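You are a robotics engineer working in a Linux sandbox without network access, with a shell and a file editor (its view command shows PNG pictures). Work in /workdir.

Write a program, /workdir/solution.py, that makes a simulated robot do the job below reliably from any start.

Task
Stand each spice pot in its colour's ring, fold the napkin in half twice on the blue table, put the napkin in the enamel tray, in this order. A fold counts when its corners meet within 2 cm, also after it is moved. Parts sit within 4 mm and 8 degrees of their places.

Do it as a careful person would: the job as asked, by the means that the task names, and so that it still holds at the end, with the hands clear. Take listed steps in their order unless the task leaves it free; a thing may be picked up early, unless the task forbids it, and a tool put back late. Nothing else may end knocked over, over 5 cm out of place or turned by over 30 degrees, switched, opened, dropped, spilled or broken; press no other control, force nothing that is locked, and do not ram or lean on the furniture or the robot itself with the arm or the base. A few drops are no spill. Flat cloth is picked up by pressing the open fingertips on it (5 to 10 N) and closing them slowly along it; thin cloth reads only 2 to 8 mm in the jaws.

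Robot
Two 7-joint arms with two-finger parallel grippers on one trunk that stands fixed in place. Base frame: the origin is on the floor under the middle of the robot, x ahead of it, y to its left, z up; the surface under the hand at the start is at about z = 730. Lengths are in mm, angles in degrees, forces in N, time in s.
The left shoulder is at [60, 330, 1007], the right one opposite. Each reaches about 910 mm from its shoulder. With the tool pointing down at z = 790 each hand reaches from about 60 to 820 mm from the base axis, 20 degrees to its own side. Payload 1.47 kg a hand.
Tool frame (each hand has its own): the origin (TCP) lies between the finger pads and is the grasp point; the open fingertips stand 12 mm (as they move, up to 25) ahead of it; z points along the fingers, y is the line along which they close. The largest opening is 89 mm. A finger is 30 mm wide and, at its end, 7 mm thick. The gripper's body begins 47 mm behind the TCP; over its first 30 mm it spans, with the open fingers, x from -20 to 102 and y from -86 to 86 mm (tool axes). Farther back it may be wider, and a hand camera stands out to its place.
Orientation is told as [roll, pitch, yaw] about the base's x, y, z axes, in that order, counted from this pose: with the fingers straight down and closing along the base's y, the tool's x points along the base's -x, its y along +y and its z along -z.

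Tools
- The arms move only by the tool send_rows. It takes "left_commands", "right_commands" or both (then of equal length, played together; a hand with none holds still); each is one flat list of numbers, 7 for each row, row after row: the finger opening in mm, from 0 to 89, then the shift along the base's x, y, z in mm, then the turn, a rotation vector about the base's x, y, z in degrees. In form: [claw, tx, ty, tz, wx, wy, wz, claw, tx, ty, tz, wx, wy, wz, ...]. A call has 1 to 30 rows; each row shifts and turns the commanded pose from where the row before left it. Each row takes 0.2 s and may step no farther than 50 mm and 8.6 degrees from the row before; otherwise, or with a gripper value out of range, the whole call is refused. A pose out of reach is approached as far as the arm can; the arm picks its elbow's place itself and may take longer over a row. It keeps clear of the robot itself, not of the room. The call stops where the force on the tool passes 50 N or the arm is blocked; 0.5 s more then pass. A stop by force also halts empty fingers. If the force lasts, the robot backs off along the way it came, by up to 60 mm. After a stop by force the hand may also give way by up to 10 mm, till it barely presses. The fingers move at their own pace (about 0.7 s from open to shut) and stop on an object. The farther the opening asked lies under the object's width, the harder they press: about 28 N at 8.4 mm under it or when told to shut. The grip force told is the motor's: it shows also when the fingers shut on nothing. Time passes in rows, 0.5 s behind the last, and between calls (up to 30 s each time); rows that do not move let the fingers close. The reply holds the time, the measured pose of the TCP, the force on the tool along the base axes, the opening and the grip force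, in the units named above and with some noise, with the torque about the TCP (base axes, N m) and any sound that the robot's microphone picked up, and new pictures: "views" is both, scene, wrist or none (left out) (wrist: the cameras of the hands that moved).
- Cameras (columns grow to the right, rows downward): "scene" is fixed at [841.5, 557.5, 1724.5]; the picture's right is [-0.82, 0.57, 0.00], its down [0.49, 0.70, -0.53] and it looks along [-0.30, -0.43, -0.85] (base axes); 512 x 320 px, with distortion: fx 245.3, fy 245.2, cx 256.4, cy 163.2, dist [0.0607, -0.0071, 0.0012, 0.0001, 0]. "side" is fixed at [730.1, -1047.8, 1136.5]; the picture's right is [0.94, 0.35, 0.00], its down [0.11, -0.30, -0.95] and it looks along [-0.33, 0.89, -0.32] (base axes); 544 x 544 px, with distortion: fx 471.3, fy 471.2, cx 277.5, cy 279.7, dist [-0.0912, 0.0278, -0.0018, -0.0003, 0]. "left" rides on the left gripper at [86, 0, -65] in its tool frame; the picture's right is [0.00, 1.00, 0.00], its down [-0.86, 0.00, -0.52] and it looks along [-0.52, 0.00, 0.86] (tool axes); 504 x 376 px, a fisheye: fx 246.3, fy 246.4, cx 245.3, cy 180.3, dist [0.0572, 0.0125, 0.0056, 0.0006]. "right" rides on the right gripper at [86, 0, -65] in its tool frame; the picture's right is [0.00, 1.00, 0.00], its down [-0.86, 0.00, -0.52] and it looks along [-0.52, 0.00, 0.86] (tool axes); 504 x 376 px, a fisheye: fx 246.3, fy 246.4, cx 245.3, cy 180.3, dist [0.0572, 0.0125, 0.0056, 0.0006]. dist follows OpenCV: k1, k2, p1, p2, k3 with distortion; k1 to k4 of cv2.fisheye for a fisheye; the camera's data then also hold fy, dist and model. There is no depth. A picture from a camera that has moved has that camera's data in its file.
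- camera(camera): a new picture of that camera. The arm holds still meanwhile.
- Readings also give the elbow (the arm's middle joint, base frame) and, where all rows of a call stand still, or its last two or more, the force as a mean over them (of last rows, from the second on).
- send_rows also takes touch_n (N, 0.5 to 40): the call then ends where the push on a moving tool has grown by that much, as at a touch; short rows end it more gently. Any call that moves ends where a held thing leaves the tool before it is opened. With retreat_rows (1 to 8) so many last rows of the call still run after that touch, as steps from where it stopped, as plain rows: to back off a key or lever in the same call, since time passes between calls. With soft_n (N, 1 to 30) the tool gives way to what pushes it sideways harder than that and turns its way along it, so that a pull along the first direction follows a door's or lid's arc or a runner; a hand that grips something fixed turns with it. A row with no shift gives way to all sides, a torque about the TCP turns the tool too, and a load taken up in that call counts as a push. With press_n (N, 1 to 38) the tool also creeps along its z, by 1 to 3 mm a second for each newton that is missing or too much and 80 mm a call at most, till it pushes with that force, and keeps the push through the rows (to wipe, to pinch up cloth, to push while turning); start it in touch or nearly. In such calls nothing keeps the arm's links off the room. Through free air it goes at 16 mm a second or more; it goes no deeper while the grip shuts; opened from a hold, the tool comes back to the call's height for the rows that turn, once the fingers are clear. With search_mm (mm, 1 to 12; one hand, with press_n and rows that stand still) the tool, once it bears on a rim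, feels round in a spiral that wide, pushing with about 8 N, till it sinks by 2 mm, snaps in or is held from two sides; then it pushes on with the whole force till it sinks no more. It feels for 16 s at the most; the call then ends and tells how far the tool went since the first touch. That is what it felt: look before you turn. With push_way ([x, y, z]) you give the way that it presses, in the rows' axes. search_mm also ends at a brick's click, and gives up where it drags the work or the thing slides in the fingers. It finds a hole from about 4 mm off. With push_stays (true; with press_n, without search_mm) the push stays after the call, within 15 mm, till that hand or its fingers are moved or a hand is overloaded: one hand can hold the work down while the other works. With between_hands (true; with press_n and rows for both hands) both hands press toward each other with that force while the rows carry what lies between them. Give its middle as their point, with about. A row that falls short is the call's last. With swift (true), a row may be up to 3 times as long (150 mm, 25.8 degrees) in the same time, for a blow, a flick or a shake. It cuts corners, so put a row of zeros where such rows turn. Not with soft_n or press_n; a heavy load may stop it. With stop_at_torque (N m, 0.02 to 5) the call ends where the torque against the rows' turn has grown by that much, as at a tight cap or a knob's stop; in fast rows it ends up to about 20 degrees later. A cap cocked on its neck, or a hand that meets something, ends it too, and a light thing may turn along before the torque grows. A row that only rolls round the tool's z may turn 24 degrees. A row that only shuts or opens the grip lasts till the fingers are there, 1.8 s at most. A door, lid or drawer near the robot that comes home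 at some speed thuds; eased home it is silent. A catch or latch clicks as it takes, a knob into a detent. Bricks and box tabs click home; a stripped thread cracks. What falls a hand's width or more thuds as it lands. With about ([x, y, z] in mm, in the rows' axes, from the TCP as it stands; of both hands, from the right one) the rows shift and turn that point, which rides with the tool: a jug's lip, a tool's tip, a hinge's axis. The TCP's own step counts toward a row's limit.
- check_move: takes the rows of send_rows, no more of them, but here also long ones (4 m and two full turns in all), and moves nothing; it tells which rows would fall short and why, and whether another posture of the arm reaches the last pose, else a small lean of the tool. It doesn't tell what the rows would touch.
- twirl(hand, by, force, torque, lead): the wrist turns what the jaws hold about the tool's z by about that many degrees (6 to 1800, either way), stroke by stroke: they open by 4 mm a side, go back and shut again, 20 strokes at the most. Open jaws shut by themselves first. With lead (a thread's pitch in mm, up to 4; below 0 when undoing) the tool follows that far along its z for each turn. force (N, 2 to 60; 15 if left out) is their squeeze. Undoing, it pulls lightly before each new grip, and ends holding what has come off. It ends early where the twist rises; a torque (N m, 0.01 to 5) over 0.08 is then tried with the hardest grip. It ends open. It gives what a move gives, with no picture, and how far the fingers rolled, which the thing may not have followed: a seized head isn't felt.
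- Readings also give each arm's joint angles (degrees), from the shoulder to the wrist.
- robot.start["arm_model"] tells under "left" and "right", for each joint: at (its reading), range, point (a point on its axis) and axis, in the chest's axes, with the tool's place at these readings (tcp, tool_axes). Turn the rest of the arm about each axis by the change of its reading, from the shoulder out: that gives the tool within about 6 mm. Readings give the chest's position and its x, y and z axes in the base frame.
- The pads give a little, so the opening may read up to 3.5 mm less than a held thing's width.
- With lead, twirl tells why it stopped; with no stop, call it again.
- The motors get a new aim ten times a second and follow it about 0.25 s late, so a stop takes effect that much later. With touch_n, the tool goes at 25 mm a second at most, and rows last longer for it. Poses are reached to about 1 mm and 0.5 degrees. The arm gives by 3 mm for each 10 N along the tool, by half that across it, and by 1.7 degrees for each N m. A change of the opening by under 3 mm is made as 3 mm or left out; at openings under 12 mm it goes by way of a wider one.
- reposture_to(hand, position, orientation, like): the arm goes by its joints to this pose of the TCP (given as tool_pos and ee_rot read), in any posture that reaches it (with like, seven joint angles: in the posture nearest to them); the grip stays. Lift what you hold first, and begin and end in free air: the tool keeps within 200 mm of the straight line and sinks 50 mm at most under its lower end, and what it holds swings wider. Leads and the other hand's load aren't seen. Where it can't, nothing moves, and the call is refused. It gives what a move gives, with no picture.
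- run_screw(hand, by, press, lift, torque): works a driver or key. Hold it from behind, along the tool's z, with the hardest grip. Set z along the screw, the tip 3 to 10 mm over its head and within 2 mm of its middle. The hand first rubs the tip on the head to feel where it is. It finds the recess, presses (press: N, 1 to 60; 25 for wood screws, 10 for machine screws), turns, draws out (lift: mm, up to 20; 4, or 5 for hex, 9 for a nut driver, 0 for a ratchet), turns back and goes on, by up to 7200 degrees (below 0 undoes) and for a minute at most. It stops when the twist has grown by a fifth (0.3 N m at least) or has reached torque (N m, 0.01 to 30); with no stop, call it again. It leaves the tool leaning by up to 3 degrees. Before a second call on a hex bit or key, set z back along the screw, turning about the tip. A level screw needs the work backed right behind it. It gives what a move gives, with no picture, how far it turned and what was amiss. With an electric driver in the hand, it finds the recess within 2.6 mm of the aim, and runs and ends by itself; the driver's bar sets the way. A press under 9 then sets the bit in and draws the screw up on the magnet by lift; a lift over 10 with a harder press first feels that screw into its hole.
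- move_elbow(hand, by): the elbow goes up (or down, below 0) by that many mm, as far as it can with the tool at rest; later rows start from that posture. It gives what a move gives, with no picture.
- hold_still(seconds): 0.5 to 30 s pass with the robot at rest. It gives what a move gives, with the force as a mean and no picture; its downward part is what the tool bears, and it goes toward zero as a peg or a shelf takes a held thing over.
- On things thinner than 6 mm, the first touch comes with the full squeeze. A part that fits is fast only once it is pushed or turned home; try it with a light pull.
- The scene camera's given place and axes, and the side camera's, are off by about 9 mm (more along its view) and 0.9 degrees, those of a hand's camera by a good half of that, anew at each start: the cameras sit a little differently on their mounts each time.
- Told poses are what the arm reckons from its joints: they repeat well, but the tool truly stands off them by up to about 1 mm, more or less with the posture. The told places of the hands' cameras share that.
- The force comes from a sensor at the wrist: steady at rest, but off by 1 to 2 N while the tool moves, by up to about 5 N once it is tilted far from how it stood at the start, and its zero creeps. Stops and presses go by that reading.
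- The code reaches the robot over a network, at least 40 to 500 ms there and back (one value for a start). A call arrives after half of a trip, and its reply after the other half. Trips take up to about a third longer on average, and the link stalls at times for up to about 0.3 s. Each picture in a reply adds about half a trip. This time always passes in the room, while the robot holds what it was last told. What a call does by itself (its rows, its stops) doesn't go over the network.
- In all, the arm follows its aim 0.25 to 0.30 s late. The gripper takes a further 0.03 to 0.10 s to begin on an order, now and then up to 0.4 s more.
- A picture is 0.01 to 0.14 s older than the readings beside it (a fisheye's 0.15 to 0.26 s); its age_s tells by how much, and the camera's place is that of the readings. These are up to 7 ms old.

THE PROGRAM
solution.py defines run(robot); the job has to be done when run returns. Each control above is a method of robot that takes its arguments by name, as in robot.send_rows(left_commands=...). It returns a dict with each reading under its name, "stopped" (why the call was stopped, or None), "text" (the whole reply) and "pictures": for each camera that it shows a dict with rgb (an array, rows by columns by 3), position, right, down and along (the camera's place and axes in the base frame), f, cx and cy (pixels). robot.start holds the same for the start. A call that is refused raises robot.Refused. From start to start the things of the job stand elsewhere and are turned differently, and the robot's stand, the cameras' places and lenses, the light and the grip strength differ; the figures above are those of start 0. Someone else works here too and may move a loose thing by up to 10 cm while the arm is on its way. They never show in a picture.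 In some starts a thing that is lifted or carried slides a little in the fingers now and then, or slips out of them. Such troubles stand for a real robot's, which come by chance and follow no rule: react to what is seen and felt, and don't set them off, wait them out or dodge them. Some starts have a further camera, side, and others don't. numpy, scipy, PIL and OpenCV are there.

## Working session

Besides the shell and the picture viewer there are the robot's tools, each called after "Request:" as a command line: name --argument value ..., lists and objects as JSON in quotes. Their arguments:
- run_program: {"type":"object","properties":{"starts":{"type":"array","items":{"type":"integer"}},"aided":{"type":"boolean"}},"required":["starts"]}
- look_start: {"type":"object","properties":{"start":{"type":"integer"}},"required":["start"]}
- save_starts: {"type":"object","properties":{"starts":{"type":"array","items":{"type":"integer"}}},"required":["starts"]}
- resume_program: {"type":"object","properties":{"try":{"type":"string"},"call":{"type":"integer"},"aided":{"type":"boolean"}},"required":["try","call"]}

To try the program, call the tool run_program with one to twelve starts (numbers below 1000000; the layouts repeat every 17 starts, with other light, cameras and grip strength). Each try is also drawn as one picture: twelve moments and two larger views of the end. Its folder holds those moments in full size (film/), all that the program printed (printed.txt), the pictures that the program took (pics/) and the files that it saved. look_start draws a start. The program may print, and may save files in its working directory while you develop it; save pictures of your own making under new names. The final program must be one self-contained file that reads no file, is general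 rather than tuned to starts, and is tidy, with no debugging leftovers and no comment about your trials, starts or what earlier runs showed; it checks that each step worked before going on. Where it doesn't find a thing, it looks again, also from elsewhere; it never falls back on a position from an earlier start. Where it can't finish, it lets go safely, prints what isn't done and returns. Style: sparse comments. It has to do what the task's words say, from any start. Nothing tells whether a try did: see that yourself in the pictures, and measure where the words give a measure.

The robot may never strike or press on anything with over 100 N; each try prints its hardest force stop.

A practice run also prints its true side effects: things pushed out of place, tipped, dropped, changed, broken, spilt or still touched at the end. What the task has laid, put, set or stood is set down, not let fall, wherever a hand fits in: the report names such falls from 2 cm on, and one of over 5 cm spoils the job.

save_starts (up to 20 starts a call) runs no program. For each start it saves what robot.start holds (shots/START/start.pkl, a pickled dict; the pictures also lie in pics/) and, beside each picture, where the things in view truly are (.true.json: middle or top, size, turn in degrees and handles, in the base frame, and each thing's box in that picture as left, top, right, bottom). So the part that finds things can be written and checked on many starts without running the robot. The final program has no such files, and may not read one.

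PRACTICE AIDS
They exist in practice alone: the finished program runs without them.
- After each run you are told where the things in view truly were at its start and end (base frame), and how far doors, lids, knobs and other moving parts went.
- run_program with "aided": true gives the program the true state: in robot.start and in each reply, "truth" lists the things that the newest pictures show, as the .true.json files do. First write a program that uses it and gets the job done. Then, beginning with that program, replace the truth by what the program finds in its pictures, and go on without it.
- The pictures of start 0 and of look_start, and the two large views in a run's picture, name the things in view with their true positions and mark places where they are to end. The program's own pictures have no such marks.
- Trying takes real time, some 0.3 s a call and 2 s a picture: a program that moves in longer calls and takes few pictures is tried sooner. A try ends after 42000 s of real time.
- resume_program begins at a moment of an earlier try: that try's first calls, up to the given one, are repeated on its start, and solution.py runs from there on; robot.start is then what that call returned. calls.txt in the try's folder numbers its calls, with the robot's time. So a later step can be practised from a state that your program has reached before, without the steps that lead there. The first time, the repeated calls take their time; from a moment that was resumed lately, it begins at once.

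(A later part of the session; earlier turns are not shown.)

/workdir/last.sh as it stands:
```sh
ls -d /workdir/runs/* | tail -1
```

```bash
cd /workdir && ls && wc -l m[0-9]_*.py && cat c2.sh cl.sh build.py
```

```text
__pycache__
build.py
c2.sh
cam.py
cl.sh
cloth_driver.py
crop.py
dev.py
ds.py
dump.py
dump2.py
dv.py
dv_old.py
ed.py
exp1.py
fin.py
full_aided.py
jog.bak
kin.py
last.sh
lat.py
lw.py
m1_motion.py
m1_old.bak
m2_sight.py
m3_pots.py
m4_spices.py
m5_linen.py
m5_v4.bak
m6_cloth.py
m6_old.bak
m6_v2.bak
m6_v3.bak
m6_v4.bak
m7_job.py
m7_v2.bak
m7_v3.bak
m7_v4.bak
m7_v5.bak
m8_run.py
map.py
mkds.py
mont.py
o.sh
om.py
oo.sh
orth.py
pics
pk.py
pl.sh
pots_driver.py
q.txt
runs
shots
show.sh
sol_115.py
solution.py
sp.py
spy.py
start0
t1.py
t10.py
t11.py
t12.py
t13.py
t14.py
t15.py
t16.py
t17.py
t18.py
t19.py
t2.py
t20.py
t21.py
t22.py
t23.py
t24.py
t25.py
t26.py
t27.py
t28.py
t29.py
t3.py
t30.py
t31.py
t32.py
t33.py
t4.py
t5.py
t6.py
t7.py
t8.py
t9.py
truth.py
un.py
unfold_driver.py
up.py
v
v.sh
vv.py
vw.py
w.sh
wr.py
wx.py
xp.py
zoom.py
  226 m1_motion.py
  147 m2_sight.py
  177 m3_pots.py
  331 m4_spices.py
  167 m5_linen.py
  208 m6_cloth.py
  323 m7_job.py
   25 m8_run.py
 1604 total
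./cl.sh "## (offs (sq|see|quart|ret)|lag|parting|edge|Err|TROUBLE)|Trouble|Error|REFUSED|one[.:]" $1 | sed 's/array//g; s/offs //; s/^lag \[[^]]*\] /lag/; s/^edge.*/edge/; s/\.[0-9]\([] ]\)/\1/g; s/\[ /[/g; s/parting /p/' | awk '/^==/{print ""} {printf "%s; ",$0}'
n=${2:-$(./last.sh | sed 's/_start.*//; s/.*runs.//')}; for d in runs/${n}_start*; do echo "== ${d##*/}"; grep -E "${1:-## (napkin|hems|stack|true #|offs|Err|TROUBLE)|Trouble|Error|REFUSED|>}" $d/log.txt | sed 's/   ## //; s/np.float64//g; s/, /,/g; s/  */ /g' | cut -c1-150; done
import glob,re
parts=[re.sub(r'^ *print\("   ## .*\n','',open(f).read(),flags=re.M).strip('\n') for f in sorted(glob.glob('m[0-9]_*.py'))]
open('solution.py','w').write('\n\n\n'.join(parts)+'\n')
```

```bash
cd /workdir && cat m1_motion.py m2_sight.py
```

```text
from itertools import permutations

import numpy as np
import cv2
from scipy import ndimage as ndi
from scipy.optimize import least_squares, linear_sum_assignment
from scipy.spatial.transform import Rotation

HANDS = ("left", "right")
SIDE = {"left": 1, "right": -1}
DOWN = np.diag([-1.0, 1.0, -1.0])
UP = np.array([0.0, 0.0, 1.0])
STILL = [0] * 6
OPEN = 88
TABLE = 730
HIGH = TABLE + 160


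class Trouble(Exception):
    pass


def norm(v):
    return float(np.linalg.norm(v))


def unit(v):
    return np.asarray(v, float) / (norm(v) + 1e-9)


def heading(v):
    return float(np.degrees(np.arctan2(v[1], v[0])))


def way(angle):
    return np.array([np.cos(np.radians(angle)), np.sin(np.radians(angle))])


def across(v):
    return np.array([-v[1], v[0]])


def wrap(angle, period=360):
    return (angle + period / 2) % period - period / 2


def at(xy, z):
    return np.array([xy[0], xy[1], z], float)


def turn(vector):
    return Rotation.from_rotvec(vector, degrees=True).as_matrix()


def facing(angle, lean=0.0, toward=None):
    """Tool pointing down, its camera on the side `angle`, its fingertips leaning out `toward`."""
    toward = angle if toward is None else toward
    return turn(-lean * at(across(way(toward)), 0)) @ turn((angle + 180) * UP) @ DOWN


def reach_of_tips(opening):
    return float(np.interp(opening, [0, 20, 40, 60, 75, 89], [25, 26, 24.8, 21.7, 17.6, 12.5]))


def tips(xy, z, angle, opening=0, lean=0.0, toward=None):
    """Place, axes and opening of a hand whose fingertips stand at xy, z."""
    R = facing(angle, lean, toward)
    return at(xy, z) - R[:, 2] * reach_of_tips(opening), R, opening


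def row(pose, goal):
    """The row that leads from one (place, axes, opening) to another."""
    return [goal[2], *(goal[0] - pose[0]), *Rotation.from_matrix(goal[1] @ pose[1].T).as_rotvec(degrees=True)]


def need(done, what):
    if not done:
        raise Trouble(what)


class Arm:
    def __init__(self, model, start):
        axes, chest = np.array(start["chest axes"], float), np.array(start["chest position"], float)
        self.zero, self.range = np.array(model["at"], float), np.array(model["range"], float)
        self.points = np.array(model["point"]) @ axes + chest
        self.axes = np.array([unit(a) for a in np.array(model["axis"]) @ axes])
        self.tcp = np.array(model["tcp"]) @ axes + chest
        self.tool = (np.array(model["tool_axes"]) @ axes).T
        self.shoulder = self.points[1]

    def forward(self, q):
        R, t, points, axes = np.eye(3), np.zeros(3), [], []
        for point, axis, angle in zip(self.points, self.axes, q - self.zero):
            points.append(R @ point + t)
            axes.append(R @ axis)
            Q = cv2.Rodrigues(axes[-1] * np.radians(angle))[0]
            R, t = Q @ R, Q @ (t - points[-1]) + points[-1]
        return R @ self.tcp + t, R @ self.tool, np.array(points), np.array(axes)

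    def posture(self, p, R, wrist=25, elbow=0):
        """Joint angles for this pose, or None: the last joint near `wrist`, the elbow `elbow` mm out to the left."""
        out = p - self.shoulder
        side = at(across(unit(out[:2])), 0)
        q = np.array([heading(out) * np.sign(self.axes[0, 2]), 10, 0, 100, 0, 70, 0.0])
        if elbow:
            q[:3] += [-60, 25, 60]
        _, now, _, axes = self.forward(q)
        q[6] = Rotation.from_matrix(R @ now.T).as_rotvec(degrees=True) @ axes[6]
        for _ in range(40):
            x, now, points, axes = self.forward(q)
            if elbow:
                off, slope = elbow - (points[3] - self.shoulder) @ side, np.cross(axes[:3], points[3] - points[:3]) @ side
            else:
                off, slope = -200 * np.radians(q[2]), [0, 0, 200]
            error = np.r_[p - x, 200 * Rotation.from_matrix(R @ now.T).as_rotvec(), off]
            if norm(error) < 1:
                q[6] = wrap(q[6] - wrist) + wrist
                return q
            J = np.vstack([np.cross(axes, x - points).T, 200 * axes.T, np.r_[slope, 0, 0, 0, 0]])
            dq = np.degrees(J.T @ np.linalg.solve(J @ J.T + 200 * np.eye(7), error))
            q += dq * min(1, 20 / np.abs(dq).max())
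            q[:6] = np.clip(q[:6], self.range[:6, 0] + 3, self.range[:6, 1] - 3)
            q[3] = max(q[3], 28)
        return None

    def reaches(self, p, R):
        q = self.posture(p, R, wrist=0)
        return q is not None and abs(q[6]) < 165


class Rig:
    def __init__(self, robot):
        self.robot, self.state = robot, robot.start
        self.arm = {h: Arm(robot.start["arm_model"][h], robot.start) for h in HANDS}
        self.claw = {h: OPEN if self.gap(h) > 80 else self.gap(h) * (self.gap(h) > 15) for h in HANDS}

    def place(self, hand):
        return np.array(self.state[hand + "_tool_pos"], float)

    def axes(self, hand):
        return Rotation.from_euler("xyz", self.state[hand + "_ee_rot"], degrees=True).as_matrix() @ DOWN

    def gap(self, hand):
        return self.state[hand + "_finger_gap"]

    def force(self, hand):
        return np.array(self.state[hand + "_contact_force"], float)

    def joints(self, hand):
        return np.array(self.state[hand + "_joint angles"], float)

    def rows(self, rows, **options):
        """Plays rows; tells whether they all ran."""
        for hand, table in rows.items():
            table = np.array(table, float).reshape(-1, 7)
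            self.claw[hand] = table[-1, 0]
            options[hand + "_commands"] = table.ravel().tolist()
        self.state = self.robot.send_rows(**options)
        return not self.state["stopped"] and "out of reach" not in self.state["text"]

    def move(self, paths, step=45, **options):
        """Each hand runs through its list of (place, axes, opening); what is left out stays."""
        now = {h: (self.place(h), self.axes(h), self.claw[h]) for h in paths}
        rows = {h: [] for h in paths}
        for goals in zip(*paths.values()):
            legs = {}
            for hand, goal in zip(paths, goals):
                goal = [a if b is None else b for a, b in zip(now[hand], [*goal, None, None])]
                spin = Rotation.from_matrix(goal[1] @ now[hand][1].T).as_rotvec(degrees=True)
                legs[hand] = np.r_[np.asarray(goal[0], float) - now[hand][0], spin]
                now[hand] = goal
            n = int(np.ceil(max(max(norm(d[:3]) / step, norm(d[3:]) / 8, 1) for d in legs.values())))
            for hand, leg in legs.items():
                rows[hand] += [[now[hand][2], *(leg / n)]] * n
        count = len(next(iter(rows.values())))
        return all(self.rows({h: r[k:k + 30] for h, r in rows.items()}, **options) for k in range(0, count, 30))

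    def go(self, hand, place=None, axes=None, opening=None, **options):
        return self.move({hand: [(place, axes, opening)]}, **options)

    def grip(self, hands, opening, **options):
        return self.rows({h: [[opening, 0, 0, 0, 0, 0, 0]] * 2 for h in hands}, **options)

    def swing(self, hand, place, axes, **manner):
        """Through free air to a pose, with the elbow up and the wrist unwound."""
        place = np.asarray(place, float)
        q = self.arm[hand].posture(place, axes, **manner)
        if q is None:
            return False
        q[6] = np.clip(q[6], -172, 172)
        rot = Rotation.from_matrix(axes @ DOWN).as_euler("xyz", degrees=True)
        try:
            self.state = self.robot.reposture_to(
                hand=hand, position=place.tolist(), orientation=rot.tolist(), like=q.tolist())
        except self.robot.Refused:
            return False
        return not self.state["stopped"] and norm(self.place(hand) - place) < 8

    def fly(self, hand, place, axes):
        """Up, over and down to a pose."""
        self.rise([hand], HIGH)
        return self.swing(hand, at(place, max(place[2], HIGH)), axes) and (place[2] >= HIGH or self.go(hand, place))

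    def flies(self, hand, place, axes):
        return all(self.arm[hand].reaches(at(place, z), axes) for z in {max(place[2], HIGH), place[2]})

    def bearing(self, hand, xy):
        return heading(xy[:2] - self.arm[hand].shoulder[:2])

    def reaching(self, hand, xy, z, angle, opening=0):
        """Like tips, but leaning where the upright tool would be too far from the shoulder or too near."""
        out = xy - self.arm[hand].shoulder[:2]
        upright = np.clip(norm(out), 190, np.interp(z, [735, 875, 1035, 1100], [705, 690, 640, 605]))
        return tips(xy, z, angle, opening, np.clip((norm(out) - upright) / 3.3, -20, 40), heading(out))

    def rise(self, hands, z=880):
        low = [h for h in hands if self.place(h)[2] < z - 5]
        return not low or self.move({h: [(at(self.place(h), z),)] for h in low})

    def rest(self, hand):
        """Out of the other hand's way."""
        goal = np.array([330, SIDE[hand] * 400, 1000.0])
        if norm(self.place(hand) - goal) > 30:
            self.rise([hand])
            if not self.swing(hand, goal, facing(SIDE[hand] * 90)):
                self.go(hand, goal)
# Tints are log(red / green), log(blue / green) and half the log of the brightness, all against the blue table's.
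COLOURS = {"purple": (0.6, 0.55, 0), "black": (0.16, -0.02, -0.35), "blue": (-0.2, 0.42, -0.1),
           "green": (-0.48, -0.5, -0.15), "red": (1.05, -0.09, -0.15), "orange": (0.71, -0.66, -0.05),
           "white": (0.18, -0.1, 0.25), "yellow": (0.36, -1.0, 0)}
GROUNDS = {"table": (0, 0, 0), "shade": (0, 0, -0.17), "teal": (-0.45, -0.12, -0.1), "wood": (0.45, -0.22, -0.35)}
NAMES = [*COLOURS, *GROUNDS]
CAMERA = np.array([86.0, 0, -65])


def circle(count):
    return way(np.arange(count) * 360 / count).T


def nearest_tint(tints, weights=1):
    """For each tint, the index into NAMES of the colour or ground that it is most like."""
    return np.argmin([(((tints - np.float32(t)) * weights) ** 2).sum(-1) for t in (*COLOURS.values(), *GROUNDS.values())], 0)


def sample(image, pixels):
    """The image at these (column, row) places."""
    flat = np.float32(pixels).reshape(-1, 2)
    grid = np.resize(flat, (len(flat) // 1000 + 1, 1000, 2))
    values = cv2.remap(image, grid, None, cv2.INTER_LINEAR, borderMode=cv2.BORDER_REPLICATE)
    return values.reshape(-1, *image.shape[2:])[:len(flat)].reshape(pixels.shape[:-1] + image.shape[2:])


class View:
    """A hand camera's picture. `mount` corrects the camera's told place and axes."""

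    def __init__(self, picture, mount, gap):
        self.picture, self.image = picture, picture["rgb"].astype(np.float32)
        self.focal, self.centre = np.array([picture["f"], picture["fy"]]), np.array([picture["cx"], picture["cy"]])
        self.angles = np.linspace(0, np.pi, 1000)
        self.radii = self.angles * np.polyval([*picture["dist"][::-1], 1], self.angles ** 2)
        self.told = np.array([picture[k] for k in ("right", "down", "along")], float).T
        self.names = None
        self.aim(np.zeros(6))
        self.clear = self.unhidden(gap)
        self.aim(mount)
        light = np.log(cv2.GaussianBlur(self.image, (0, 0), 0.8) + 8)
        tint = np.dstack([light[..., 0] - light[..., 1], light[..., 2] - light[..., 1], light.mean(-1) / 2])
        blue = (self.clear > 0) & (abs(tint[..., 0] + 0.22) < 0.16) & (abs(tint[..., 1] - 0.18) < 0.12)
        self.tint = tint - np.median(tint[blue | ~blue.any()], 0)

    def aim(self, mount):
        self.place, self.axes = self.picture["position"] + self.told @ mount[:3], self.told @ turn(mount[3:])

    def unhidden(self, gap):
        """1 where the picture shows neither the open gripper nor the lens's rim."""
        rows, columns = np.indices(self.image.shape[:2])
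        clear = np.uint8((np.hypot(columns - self.centre[0], rows - self.centre[1]) < 1.17 * self.focal[0]) & (rows < 325))
        tool = self.told @ np.array([[0, 1, 0], [-0.857, 0, -0.515], [-0.515, 0, 0.857]])
        for side in (-1, 1) * (gap > 16):
            outline = [(gap / 2 - 4, reach_of_tips(gap) + 4), (gap / 2 + 13, reach_of_tips(gap) + 4), (gap / 2 - 8, -47),
                       (gap / 2 + 32, -25), (95, -47)]
            corners = [[x, side * y, z] for x in (-20, 20) for y, z in outline] - CAMERA
            cv2.fillConvexPoly(clear, cv2.convexHull(np.int32(self.pixels(self.place + corners @ tool.T))), 0)
        clear[[0, -1]] = clear[:, [0, -1]] = 0
        return clear.astype(np.float32)

    def pixels(self, points):
        local = (points - self.place) @ self.axes
        aside = np.hypot(local[..., 0], local[..., 1]) + 1e-9
        radius = np.interp(np.arctan2(aside, local[..., 2]), self.angles, self.radii)
        return local[..., :2] * (radius / aside)[..., None] * self.focal + self.centre

    def ground(self, pixels, z):
        """Where these pixels' rays meet the height z."""
        flat = (pixels - self.centre) / self.focal
        radius = np.hypot(flat[..., 0], flat[..., 1])[..., None] + 1e-9
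        angle = np.interp(radius, self.radii, self.angles)
        rays = np.concatenate([flat * np.sin(angle) / radius, np.cos(angle)], -1) @ self.axes.T
        return self.place[:2] + rays[..., :2] * (z - self.place[2]) / np.minimum(rays[..., 2:], -0.05)

    def read(self, image, places, z):
        """What an image of this view shows at these places of the height z."""
        return sample(image, self.pixels(np.concatenate([places, np.full_like(places[..., :1], z, float)], -1)))

    def sees(self, places, z):
        return self.read(self.clear, places, z) > 0.99

    def paint(self, colour):
        """1 where the picture is nearer to this colour than to any other."""
        if self.names is None:
            self.names = nearest_tint(self.tint)
        return (self.names == NAMES.index(colour)) * self.clear

    def snap(self, points, normals, reach=2.5):
        """The shift that lays these outline points on the picture's edges."""
        steps, shift = np.arange(-reach, reach + 0.1, 0.25), np.zeros(2)
        smooth = cv2.GaussianBlur(self.image, (0, 0), 0.7)
        for _ in range(2):
            lines = points[:, None] + shift + normals[:, None] * steps[:, None]
            slope = np.linalg.norm(sample(smooth, lines + 0.7 * normals[:, None]) - sample(smooth, lines - 0.7 * normals[:, None]), axis=-1)
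            peak = np.maximum(slope - 0.6 * slope.max(1, keepdims=True), 1e-6)
            offset, weight = peak @ steps / peak.sum(1), np.minimum(slope.max(1) / 15, 1) * sample(self.clear, points)
            shift += least_squares(lambda s: np.r_[weight * (normals @ s - offset), 0.1 * s], [0, 0], loss="cauchy", f_scale=0.5).x
        return shift


def grid(reach, step):
    line = np.arange(-(reach // step), reach // step + 1) * step
    return np.stack(np.meshgrid(line, line, indexing="ij"), -1)


def spot_filter(radius, width, step):
    """Averages over a ring; over a disc if `radius` is 0."""
    kernel = np.float32(abs(np.linalg.norm(grid(radius + width + step, step), axis=-1) - radius) <= width)
    return kernel / kernel.sum()


class Eyes:
    """The hands' cameras, and a map of where they have seen the bare table."""

    def __init__(self, rig):
        self.rig, self.mount = rig, {h: np.zeros(6) for h in HANDS}
        self.places = grid(900, 5)[70:-70] + [650, -50]
        self.bare, self.seen = np.zeros((2, *self.places.shape[:2]), bool)

    def view(self, hand):
        return View(self.rig.robot.camera(camera=hand)["pictures"][hand], self.mount[hand], self.rig.gap(hand))

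    def look(self, hand, target, distance, twist=0, slant=19, tilt=0):
        """A view of `target`, which lies `slant` degrees off the fingers' line; None if the hand cannot get there."""
        rig, out = self.rig, self.rig.bearing(hand, target)
        offset = CAMERA + distance * np.array([-np.sin(np.radians(slant)), 0, np.cos(np.radians(slant))])
        for lean in (0, 10, -10, 20, 30, -20, 40, 50, 60):
            axes = facing(out + twist, lean, out) @ turn([0, tilt, 0])
            place = target - axes @ offset
            if place[2] > TABLE + 125 and rig.flies(hand, place, axes):
                return self.view(hand) if rig.fly(hand, place, axes) else None
        return None

    def chart(self, view):
        tint = view.read(view.tint, self.places, TABLE)
        near = np.linalg.norm(self.places - view.place[:2], axis=-1) < 1.4 * (view.place[2] - TABLE)
        seen = near & view.sees(self.places, TABLE)
        self.seen |= seen
        self.bare |= seen & (np.hypot(tint[..., 0], tint[..., 1]) < 0.1) & (abs(tint[..., 2]) < 0.25)

    def room(self, places, small=0):
        """How far these places are from anything but bare table and things under `small` across."""
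        blocked = ~self.bare
        if small:
            blocked = cv2.morphologyEx(np.uint8(blocked), cv2.MORPH_OPEN, np.uint8(spot_filter(0, small / 2, 5) > 0)) > 0
        room = np.float32(5 * ndi.distance_transform_edt(~blocked))
        return sample(room, ((places - self.places[0, 0]) / 5)[..., ::-1])
```

```bash
cd /workdir && cat m3_pots.py m4_spices.py
```

```text
POT_RADIUS, POT_HEIGHT = 15, 56
STAND, RING, RING_TOP, SEAT = 77, 18.5, TABLE + 26, TABLE + 11


def pot_outline(view, centre, axis):
    """Points on a pot's outline in the picture, and their outward normals."""
    first = unit(np.cross(axis, [1, 2, 3]))
    rim = centre + POT_RADIUS * circle(36) @ [first, np.cross(axis, first)]
    ends = view.pixels(np.vstack([rim + axis * POT_HEIGHT / 2, rim - axis * POT_HEIGHT / 2]))
    hull = cv2.convexHull(np.float32(ends))[:, 0]
    hull = np.vstack([hull, hull[:1]])
    run = np.r_[0, np.cumsum(np.linalg.norm(np.diff(hull, axis=0), axis=1))]
    points = np.stack([np.interp(np.linspace(0, run[-1], 48, endpoint=False), run, hull[:, k]) for k in (0, 1)], 1)
    normals = (np.roll(points, -1, 0) - np.roll(points, 1, 0))[:, ::-1] * [1, -1]
    return points, normals / np.linalg.norm(normals, axis=1, keepdims=True)


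def outline_fit(view, colour, centres, axis):
    """How well a pot of this colour and axis fits at each of these middles."""
    middle = centres.mean(0)
    points, normals = pot_outline(view, middle, axis)
    points = points + (view.pixels(centres) - view.pixels(middle))[:, None]
    margin = max(2.2, 2.5 * view.focal[0] / norm(middle - view.place))
    inner, outer, own = points - margin * normals, points + margin * normals, view.paint(colour)
    contrast = np.minimum(np.linalg.norm(sample(view.tint, inner) - sample(view.tint, outer), axis=-1) / 0.2, 1)
    return (contrast * (0.25 + 0.75 * sample(own, inner)) * (1 - sample(own, outer)) * sample(view.clear, inner)).mean(1)


def match_pot(view, colour, centre, axis, reach):
    """The best fit within `reach` of `centre`, at its height, and where that is."""
    centres = centre + np.insert(grid(reach, reach / 10).reshape(-1, 2), 2, 0, 1)
    scores = outline_fit(view, colour, centres, axis)
    return scores.max(), np.average(centres, 0, np.exp(100 * (scores - scores.max())))


def capped(view, colour, ring):
    """Whether a cap of this colour shows where it would top a pot that stands in this ring."""
    tints = view.read(view.tint, ring + grid(18, 1), SEAT + POT_HEIGHT)
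    own = np.float32(nearest_tint(tints, [1, 1, 0.5]) == NAMES.index(colour))
    return cv2.filter2D(own, -1, spot_filter(0, 12, 1))[14:-14, 14:-14].max() > 0.75


def settle_pot(view, centre, axis):
    for _ in range(2):
        centre = at(view.ground(view.pixels(centre) + view.snap(*pot_outline(view, centre, axis)), centre[2]), centre[2])
    return centre


def pot_spots(view, colour, z):
    """Middles of the pot-sized patches of this colour."""
    places = view.place[:2] + grid(1.3 * (view.place[2] - z), 2)
    patch = view.read(view.paint(colour), places, z)
    depth = 2 * ndi.distance_transform_edt(cv2.GaussianBlur(patch, (0, 0), 1) > 0.5)
    labels, count = ndi.label(depth > 4)
    peaks = ndi.maximum_position(depth, labels, range(1, count + 1))
    return [places[p] for p in sorted(peaks, key=lambda p: -depth[p]) if 6 < depth[p] < 22][:8]


def rings_at(pose):
    """The rings' middles for the stand's x, y and turn."""
    return pose[:2] + np.vstack([[0, 0], 54 * way(pose[2] + np.arange(7) * 360 / 7).T])


def best_pose(maps, places, turns):
    """The stand's pose at which the rings' maps sum highest, and their mean there."""
    best, step, size = (-1, None), places[1, 0, 0] - places[0, 0, 0], len(places)
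    maps = [np.pad(m, 40) for m in maps]
    for angle in turns:
        starts = 40 + np.int32(np.round(rings_at(np.array([0, 0, angle])) / step))
        total = sum(m[i:i + size, j:j + size] for m, (i, j) in zip(maps, starts)) / len(maps)
        if total.max() > best[0]:
            best = total.max(), np.r_[places.reshape(-1, 2)[total.argmax()], angle]
    return best


def ring_points(view, middles):
    """Points on the crests of the rings near these middles, and how clear each is."""
    spokes, steps = circle(32), np.arange(-3.5, 3.6, 0.25)
    lines = middles[:, None, None] + spokes[:, None] * (RING + steps[:, None])
    light = view.read(cv2.GaussianBlur(view.image.max(-1), (0, 0), 0.6), lines, RING_TOP)
    height = light.max(-1) - np.maximum(light[..., 0], light[..., -1])
    crest = np.maximum(light - (light.max(-1) - 0.5 * height - 1e-3)[..., None], 0)
    points = middles[:, None] + spokes * (RING + crest @ steps / crest.sum(-1))[..., None]
    return points, np.minimum(height / 25, 1) * view.sees(points, RING_TOP)


def settle_stand(view, pose, weights=np.ones(8)):
    for _ in range(3):
        points, clear = ring_points(view, rings_at(pose))
        misses = lambda p: np.r_[((np.linalg.norm(points - rings_at(p)[:, None], axis=-1) - RING) * clear * weights[:, None]).ravel(),
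                                 0.1 * (p - pose)]
        pose = least_squares(misses, pose, loss="cauchy", f_scale=0.4).x
    return pose


def empty_stand(view):
    """The empty stand's pose, its white ring the first of the outer ones, and its rings' colours; or None."""
    places = view.place[:2] + grid(1.7 * (view.place[2] - RING_TOP), 2)
    light = view.read(np.log(view.image.max(-1) + 8), places, RING_TOP)
    crest = spot_filter(RING, 2, 2)
    ridge = cv2.filter2D(light, -1, crest) - np.maximum(*[cv2.filter2D(light, -1, spot_filter(r, 2, 2)) for r in (12, 24.5)])
    score, pose = best_pose([np.clip(ridge, 0, 0.15) * view.sees(places, RING_TOP)] * 8, places, np.arange(0, 51, 3))
    if score < 0.06 or not view.sees(pose[:2] + 76 * circle(12), RING_TOP).all():
        return None
    pose = settle_stand(view, pose)
    tints = np.median(view.read(view.tint, rings_at(pose)[:, None] + RING * circle(24), RING_TOP), 1)
    _, order = linear_sum_assignment(((tints[:, None] - list(COLOURS.values())) ** 2).sum(-1))
    colours = [NAMES[k] for k in order]
    first = max(colours.index("white"), 1)
    return pose + [0, 0, (first - 1) * 360 / 7], colours[:1] + colours[first:] + colours[1:first]


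def calibrate(views, poses, fixed=None):
    """A camera's mount, the stand's pose and the worst view's misfit, from views of the empty stand."""
    values = np.r_[np.zeros(6), poses[0] if fixed is None else fixed]
    for _ in range(2):
        crests = [ring_points(view, rings_at(pose)) for view, pose in zip(views, poses)]
        pixels = [v.pixels(np.insert(points, 2, RING_TOP, -1)) for v, (points, _) in zip(views, crests)]

        def misses(values):
            middles, out = rings_at(values[6:] if fixed is None else fixed)[:, None], []
            for view, pixel, (_, clear) in zip(views, pixels, crests):
                view.aim(values[:6])
                out.append((np.linalg.norm(view.ground(pixel, RING_TOP) - middles, axis=-1) - RING) * clear)
            return np.r_[np.arcsinh(np.ravel(out)), values[:3] * 0.5, values[3:6] * 6]

        values = least_squares(misses, values).x
        poses = [values[6:]] * len(views)
        errors = misses(values)[:-6].reshape(len(views), -1)
    return values[:6], values[6:], np.sqrt((errors ** 2).mean(1)).max()


def find_stand(view, colours, filled):
    """The stand's pose by the colours of its rings and of the pots in them, or None."""
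    places = view.place[:2] + grid(1.5 * (view.place[2] - RING_TOP), 2)
    maps = [cv2.filter2D(view.read(view.paint(c), places, z), -1, spot_filter(*shape, 2)) for c in colours
            for z, shape in [(SEAT + POT_HEIGHT, (0, 12)) if c in filled else (RING_TOP, (RING, 2))]]
    score, pose = best_pose(maps, places, range(0, 360, 3))
    return pose if score > 0.45 else None


def find_pot(view, colour, allowed, lying=False):
    """The best fit of an upright or lying pot of this colour at an allowed place: its score and middle."""
    best, z = (0, None), TABLE + (POT_RADIUS if lying else POT_HEIGHT / 2)
    for spot in filter(allowed, pot_spots(view, colour, 2 * z - TABLE)):
        for axis in np.insert(circle(24)[:12], 2, 0, 1) if lying else [UP]:
            _, centre = match_pot(view, colour, at(spot, z), axis, 25 if lying else 20)
            best = max(best, match_pot(view, colour, centre, axis, 5), key=lambda fit: fit[0])
    return best


def fit_pot(views, colour, spot):
    """Score, middle and axis of a pot near `spot`: flat or upright on the table, or else anyhow on something."""
    def fit(spot, reach, step, lean, angle, floors):
        axis = -facing(angle, lean)[:, 2]
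        rise = POT_HEIGHT / 2 * axis[2] + POT_RADIUS * norm(axis[:2])
        centres = np.vstack([np.insert(spot[:2] + grid(reach, step).reshape(-1, 2), 2, floor + rise, 1) for floor in floors])
        scores = np.mean([outline_fit(view, colour, centres, axis) for view in views], 0)
        centre = np.average(centres, 0, np.exp(100 * (scores - scores.max())))
        return scores.max() - 0.12 * (floors[0] > TABLE), centre, axis, lean, angle, floors

    raised = range(SEAT, TABLE + 47, 5)
    poses = [(0, 0, [TABLE]), (0, 0, raised)] + [(90, a, floors) for a in range(0, 180, 15) for floors in ([TABLE], raised)]
    poses += [(lean, angle, raised) for lean in (35, 65) for angle in range(0, 360, 24)]
    _, centre, _, lean, angle, floors = max((fit(spot, 30, 4, *pose) for pose in poses), key=lambda f: f[0])
    fits = [fit(centre, 5, 1, lean, angle + twist, floors) for twist in range(-15, 16, 3)]
    weights = np.exp([50 * f[0] for f in fits])
    return max(f[0] for f in fits), *(np.average([f[k] for f in fits], 0, weights) for k in (1, 2))


def holes(view, centre, axis):
    """How clearly the end that `axis` points to shows the cap's six holes."""
    first = unit(np.cross(axis, [1, 2, 3]))
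    rings = grid(3, 0.5).reshape(-1, 1, 2) + 8.5 * circle(36)
    tints = sample(view.tint, view.pixels(centre + axis * POT_HEIGHT / 2 + rings @ [first, np.cross(axis, first)]))
    waves = np.linalg.norm(np.fft.rfft(tints, axis=1), axis=-1)
    return (waves[:, 6] - waves[:, [4, 5, 7, 8]].max(1)).max()
GRIP = POT_HEIGHT - 10
SURVEY = [(430, -250), (700, -250), (700, -580), (400, -580), (430, 50), (700, 50)]


class Spices:
    """The right hand stands the pots in their rings."""

    def __init__(self, rig, eyes):
        self.rig, self.eyes = rig, eyes
        self.stand, self.colours, self.filled, self.spots = None, None, set(), {}

    def sight_stand(self):
        for spot in SURVEY:
            view = self.eyes.look("right", at(spot, TABLE), 360)
            found = view and empty_stand(view)
            if found:
                self.stand, self.colours = found
                return
        raise Trouble("the spice stand was not found")

    def views_of_stand(self, hand, looks):
        views = filter(None, (self.eyes.look(hand, at(self.stand, RING_TOP), *look) for look in looks))
        return [(view, found[0]) for view in views if (found := empty_stand(view))]

    def calibrate(self):
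        """Finds the stand, and from several views of it how the cameras truly sit on the hands."""
        rig, eyes = self.rig, self.eyes
        for _ in range(3):
            rig.rest("left")
            self.sight_stand()
            seen = self.views_of_stand("right", [(300, -50, 28), (190, -125, 17), (190, -35, 17), (190, 55, 17),
                                                 (210, 135, 17), (300, 40, 5)])
            if len(seen) < 3:
                continue
            eyes.mount["right"], self.stand, misfit = calibrate(*zip(*seen))
            print("   ## cal", len(seen), eyes.mount["right"], self.stand, misfit)
            rig.rest("right")
            seen = self.views_of_stand("left", [(330, 0, 5), (260, 0, 25), (330, -70, 19), (330, 70, 19)])
            if misfit < 0.8 and seen:
                eyes.mount["left"], _, misfit = calibrate(*zip(*seen), fixed=self.stand)
                print("   ## cal", len(seen), eyes.mount["left"], misfit)
                if misfit < 1.5:
                    return rig.rest("left")
        raise Trouble("the cameras could not be checked against the spice stand")

    def track_stand(self, view, colour=None):
        """Notes the stand's pose; tells whether the view shows it."""
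        pose = view and find_stand(view, self.colours, self.filled)
        if pose is not None:
            weights = [(c not in self.filled) * (1 + (c == colour)) for c in self.colours]
            self.stand = settle_stand(view, pose, np.array(weights))
        print("   ## stand", self.stand, pose)
        return pose is not None

    def seek_stand(self):
        need(any(self.track_stand(self.eyes.look("right", at(spot, TABLE), 330)) for spot in [self.stand, *SURVEY]),
             "the spice stand was not found again")

    def ring(self, colour):
        return rings_at(self.stand)[self.colours.index(colour)]

    def loose(self, spot):
        return norm(spot - self.stand[:2]) > STAND + 8 and self.eyes.room(spot, small=90) > 0

    def survey(self):
        """Views of the whole of the right hand's part of the table."""
        views = list(filter(None, (self.eyes.look("right", at(spot, TABLE), 360) for spot in SURVEY)))
        for view in views:
            self.eyes.chart(view)
        return views

    def approach(self, colour):
        """The heading and lean of the hand that leave its fingers most room round this pot."""
        spot, out = self.spots[colour], self.rig.bearing("right", self.spots[colour])
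        choices = []
        for twist in range(-90, 91, 15):
            fingers = spot + np.array([[x, y] for x in (-15, 0, 15) for y in (-36, -25, 25, 36)]) @ [way(out + twist), way(out + twist + 90)]
            room = min(self.room(fingers, colour), 18)
            choices += [(abs(twist) / 30 + abs(lean) / 3 - room, out + twist, lean) for lean in (0, 10, 20, 30, 40)]
        for _, angle, lean in sorted(choices):
            if self.rig.flies("right", at(spot, TABLE + GRIP), facing(angle, lean)):
                return angle, lean
        raise Trouble(f"the {colour} pot is out of reach")

    def room(self, places, colour):
        """How far these places are from the other pots and from all large things."""
        others = [np.linalg.norm(places - spot, axis=-1).min() - POT_RADIUS for c, spot in self.spots.items() if c != colour]
        return min([self.eyes.room(places, small=70).min(), *others])

    def holds(self):
        return 25 < self.rig.gap("right") < 33

    def let_go(self, opening=40):
        self.rig.grip(["right"], opening)
        self.rig.rise(["right"], HIGH)
        self.rig.grip(["right"], OPEN)

    def lift(self, colour):
        self.rig.grip(["right"], 20)
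        need(self.holds() and self.rig.rise(["right"], HIGH) and self.holds(), f"the {colour} pot is not in the fingers")

    def take(self, colour):
        """Picks the upright pot up; gives the hand's lean."""
        rig = self.rig
        for leeway in (5.5, 7.5, 8.5, 8.5):
            angle, lean = self.approach(colour)
            guess, axes = self.spots[colour], facing(angle, lean)
            need(rig.fly("right", at(guess - 30 * way(angle), TABLE + 130), axes), f"the hand could not get over the {colour} pot")
            view = self.eyes.view("right")
            score, centre = find_pot(view, colour, self.loose)
            print("   ## pot", colour, round(score, 2), centre, round(find_pot(view, colour, self.loose, lying=True)[0], 2), angle, lean)
            need(score > max(0.45, find_pot(view, colour, self.loose, lying=True)[0]), f"the {colour} pot does not stand there")
            self.spots[colour] = spot = settle_pot(view, centre, UP)[:2]
            if norm(spot - guess) > 12:
                continue
            rig.move({"right": [(at(spot, TABLE + z), axes, 48) for z in (115, 90)]})
            if rig.go("right", at(spot, TABLE + GRIP), touch_n=4):
                score, centre = match_pot(self.eyes.view("right"), colour, at(spot, TABLE + POT_HEIGHT / 2), UP, 10)
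                print("   ## between", round(score, 2), round(norm(centre[:2] - spot), 1))
                if score > 0.12 and norm(centre[:2] - spot) < leeway:
                    self.lift(colour)
                    return lean
            self.let_go(48)
        raise Trouble(f"the {colour} pot could not be picked up")

    def carry(self, place, angle, lean):
        """Takes the held pot over `place`, the wrist turning through its middle."""
        rig, here = self.rig, self.rig.place("right")
        middle = (here[:2] + place[:2]) / 2
        twists = [wrap(a - rig.bearing("right", p)) for a, p in ((heading(rig.axes("right")[:, 0]), here), (angle, place))]
        moved = rig.move({"right": [(at(middle, HIGH), facing(rig.bearing("right", middle) + np.mean(twists), lean)),
                                    (at(place, HIGH), facing(angle, lean))]}, step=30)
        need(moved and self.holds(), "a pot was lost on its way")

    def lower(self, place):
        """Lowers the held pot till it bears; tells how far above `place` the hand then is."""
        rig = self.rig
        rig.go("right", place + 80 * UP, step=25)
        rig.go("right", place - 7 * UP, touch_n=3)
        need(self.holds(), "a pot slipped from the fingers")
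        return rig.place("right")[2] - place[2]

    def missing(self, colours):
        """Those of these pots that no view shows in their rings."""
        for twist in (0, -70, 70):
            if colours and twist < 0:
                self.seek_stand()
            if view := colours and self.eyes.look("right", at(self.stand, RING_TOP), 230, twist):
                colours = {colour for colour in colours if not capped(view, colour, self.ring(colour))}
        return colours

    def put(self, colour, lean):
        rig = self.rig
        for _ in range(4):
            ring, out = self.ring(colour), rig.bearing("right", self.stand)
            angle = out + wrap(heading(ring - self.stand[:2]) + 90 - out, 180) * (colour != self.colours[0])
            self.carry(ring - (55 - lean) * way(angle), angle, lean)
            if not self.track_stand(self.eyes.view("right"), colour):
                self.seek_stand()
            elif norm(self.ring(colour) - ring) < 10:
                early = self.lower(at(self.ring(colour), SEAT + GRIP))
                print("   ## depth", early)
                if early > 4:
                    self.wiggle()
                    print("   ## wiggled", rig.place("right")[2] - SEAT - GRIP)
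                if early > -5:
                    self.let_go()
                    return need(capped(self.eyes.view("right"), colour, self.ring(colour)), f"the {colour} pot does not show in its ring")
                rig.rise(["right"], HIGH)
        raise Trouble(f"the {colour} pot did not go into its ring")

    def wiggle(self):
        """The pot bears early: on the rim, or on the floor because it has slid in the fingers. This seats it either way."""
        loop = np.vstack([[0, 0], 1.8 * circle(8), [1.8, 0], [0, 0]])
        rows = [[20, *step, 0, 0, 0, 0] for step in np.diff(loop, axis=0)]
        self.rig.rows({"right": rows + [[20, *STILL]] * 8}, press_n=6, push_way=[0, 0, -1])

    def hints(self, colour):
        """Places where a strayed pot may be, the likeliest first."""
        if colour in self.spots:
            yield self.spots.pop(colour)
        fits, tried = [find_pot(view, colour, self.loose, lying) for view in self.survey() for lying in (False, True)], []
        for score, centre in sorted(fits, key=lambda fit: -fit[0]):
            if score > 0.3 and all(norm(centre[:2] - spot) > 60 for spot in tried):
                tried.append(centre[:2])
                yield centre[:2]
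        self.seek_stand()
        yield self.stand[:2]

    def locate(self, colour):
        """The middle and axis of a pot that may lie anyhow."""
        best = (0,)
        for hint in self.hints(colour):
            views = list(filter(None, (self.eyes.look("right", at(hint, TABLE + 20), 220, twist, 26) for twist in (-70, 70))))
            spots = [s for view in views[:1] for s in pot_spots(view, colour, TABLE + 35) if norm(s - hint) < 110]
            best = max([best, *(fit_pot(views, colour, spot) for spot in spots[:4])], key=lambda fit: fit[0])
            print("   ## located", colour, best, len(views))
            if best[0] > 0.6:
                break
        need(best[0] > 0.5, f"the {colour} pot was not found")
        return best[1:]

    def elbow_room(self, spot, angle, colour):
        """The room for standing up a pot that lies here along `angle`; none where the wrist could not do it."""
        out = spot - self.rig.arm["right"].shoulder[:2]
        if not 340 < norm(out) < 580 or abs(wrap(angle - heading(out) - 90, 180)) > 22:
            return 0
        return min(self.room(spot + np.arange(-100, 101, 25)[:, None] * way(angle), colour), 100)

    def bench(self, colour):
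        """A free place and heading for a pot to lie."""
        shoulder = self.rig.arm["right"].shoulder[:2]
        choices = [(shoulder + radius * way(out), out + 90 + twist) for radius in (470, 420, 520, 380, 550)
                   for out in range(-40, 76, 5) for twist in (0, -12, 12)]
        return max(choices, key=lambda choice: self.elbow_room(*choice, colour))

    def shift(self, colour, centre, axis):
        """Takes a pot as it lies and sets it down at a free place: upright if it nearly is, else flat."""
        rig, rise = self.rig, np.degrees(np.arcsin(axis[2]))
        hold = centre + axis * 18 * axis[2]
        choices = sorted((abs(roll) + lean, sign, lean, roll) for sign in (1, -1) for lean in (0, 10, 20, 30, 40)
                         for roll in (0, 10, -10, 20, -20))
        for _, sign, lean, roll in choices:
            axes, last = turn(roll * axis) @ facing(heading(sign * axis), lean), lean + sign * (90 * (rise > 50) - rise)
            place = hold - axes[:, 2] * (13 + abs(roll) / 3 + lean / 6) * norm(axis[:2])
            if -12 < last < 55 and rig.flies("right", place, axes):
                break
        else:
            raise Trouble(f"the {colour} pot lies out of reach")
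        need(rig.fly("right", place + 85 * UP, axes), f"the hand could not get over the {colour} pot")
        rig.go("right", place + 60 * UP, opening=44)
        if not rig.go("right", place, touch_n=4):
            need(rig.place("right")[2] < place[2] + 7, f"the fingers did not get round the {colour} pot")
            rig.go("right", rig.place("right") + 2 * UP)
        offset = (centre - rig.place("right")) @ axes
        self.lift(colour)
        spot, angle = self.bench(colour)
        twist = wrap(heading(sign * axis) - rig.bearing("right", centre))
        angle = rig.bearing("right", spot) if rise > 50 else angle - 180 * (twist < 0)
        place = at(spot, TABLE + (POT_HEIGHT / 2 if rise > 50 else POT_RADIUS)) - facing(angle, last) @ offset
        self.carry(place, angle, last)
        self.lower(place)
        self.let_go()
        self.spots[colour] = spot

    def stand_up(self, colour, centre, axis):
        """Takes a lying pot by its cap end and rolls it upright."""
        rig, ends = self.rig, []
        for end in (at(unit(axis[:2]), 0), -at(unit(axis[:2]), 0)):
            need(rig.fly("right", at(centre + 45 * end, TABLE + 85), facing(heading(end))), f"the hand could not get over the {colour} pot")
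            view = self.eyes.view("right")
            score, seen = match_pot(view, colour, at(centre, TABLE + POT_RADIUS), end, 10)
            need(score > 0.3, f"the {colour} pot has rolled away")
            seen = settle_pot(view, seen, end)
            ends.append((holes(view, seen, end), heading(end), seen))
        print("   ## ends", ends)
        _, angle, _ = max(ends)
        hold = (ends[0][2] + ends[1][2])[:2] / 2 + 16 * way(angle)

        def pose(z, lean, opening=None):
            return at(hold, TABLE + z) - 17.5 * facing(angle, lean)[:, 2], facing(angle, lean), opening

        need(rig.fly("right", *pose(75, -20)[:2]) and rig.move({"right": [pose(55, -20, 46)]}), f"the hand could not get over the {colour} pot")
        rig.move({"right": [pose(POT_RADIUS, -20)]}, touch_n=4)
        rig.grip(["right"], 20)
        rolled = self.holds() and rig.move({"right": [pose(40, -20), pose(58, 10), pose(60, 40), pose(58, 70)]}, step=12)
        rig.move({"right": [(rig.place("right") - (21 if rolled else 3) * UP,)]}, touch_n=3)
        rig.grip(["right"], 50)
        rig.move({"right": [(rig.place("right") + 50 * UP,), (at(hold, HIGH), facing(angle, 30)), (at(hold, HIGH), facing(angle), OPEN)]}, step=25)
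        self.spots[colour] = hold

    def recover(self, colour):
        """Finds a strayed pot and leaves it upright on the table; tells whether it stands in its ring after all."""
        if colour not in self.spots and not self.missing({colour}):
            return True
        for _ in range(6):
            centre, axis = self.locate(colour)
            height = centre[2] - TABLE
            if axis[2] > 0.93 and norm(centre[:2] - self.ring(colour)) < 6 and height < 47:
                return True
            if axis[2] > 0.93 and self.loose(centre[:2]) and height < 35:
                self.spots[colour] = centre[:2]
                return False
            if axis[2] < 0.25 and height < 22 and self.elbow_room(centre[:2], heading(axis), colour) > 55:
                self.stand_up(colour, centre, axis)
            else:
                self.shift(colour, centre, axis)
        raise Trouble(f"the {colour} pot could not be stood up")

    def unload(self, colour):
        """Leaves the hand empty and high."""
        if self.holds():
            self.rig.rise(["right"], HIGH)
            self.rig.go("right", at(self.bench(colour)[0], HIGH), step=30)
            self.rig.go("right", at(self.rig.place("right"), TABLE + 20), touch_n=3)
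        self.let_go(max(self.rig.claw["right"], 40))

    def fill(self):
        todo = sorted((c for c in COLOURS if c not in self.filled), key=lambda c: c != self.colours[0])
        tries = dict.fromkeys(todo, 0)
        while todo:
            colour = todo.pop(0)
            print("   ## ---", colour)
            tries[colour] += 1
            try:
                if not ((tries[colour] > 1 or colour not in self.spots) and self.recover(colour)):
                    lean = self.take(colour)
                    del self.spots[colour]
                    self.put(colour, lean)
                self.filled.add(colour)
            except Trouble as trouble:
                print("Trouble:", trouble)
                self.unload(colour)
                if tries[colour] < 6:
                    todo.insert(0 if tries[colour] < 3 else len(todo), colour)

    def stand_pots(self):
        views = self.survey()
        for colour in COLOURS:
            score, centre = max((find_pot(view, colour, self.loose) for view in views), key=lambda fit: fit[0])
            if score > 0.3:
                self.spots[colour] = centre[:2]
        self.fill()
        self.check()

    def check(self):
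        self.rig.rest("left")
        if gone := self.missing(set(self.filled)):
            self.filled -= gone
            self.fill()
        need(len(self.filled) == len(COLOURS), "pots not in their rings: " + ", ".join(c for c in COLOURS if c not in self.filled))
```

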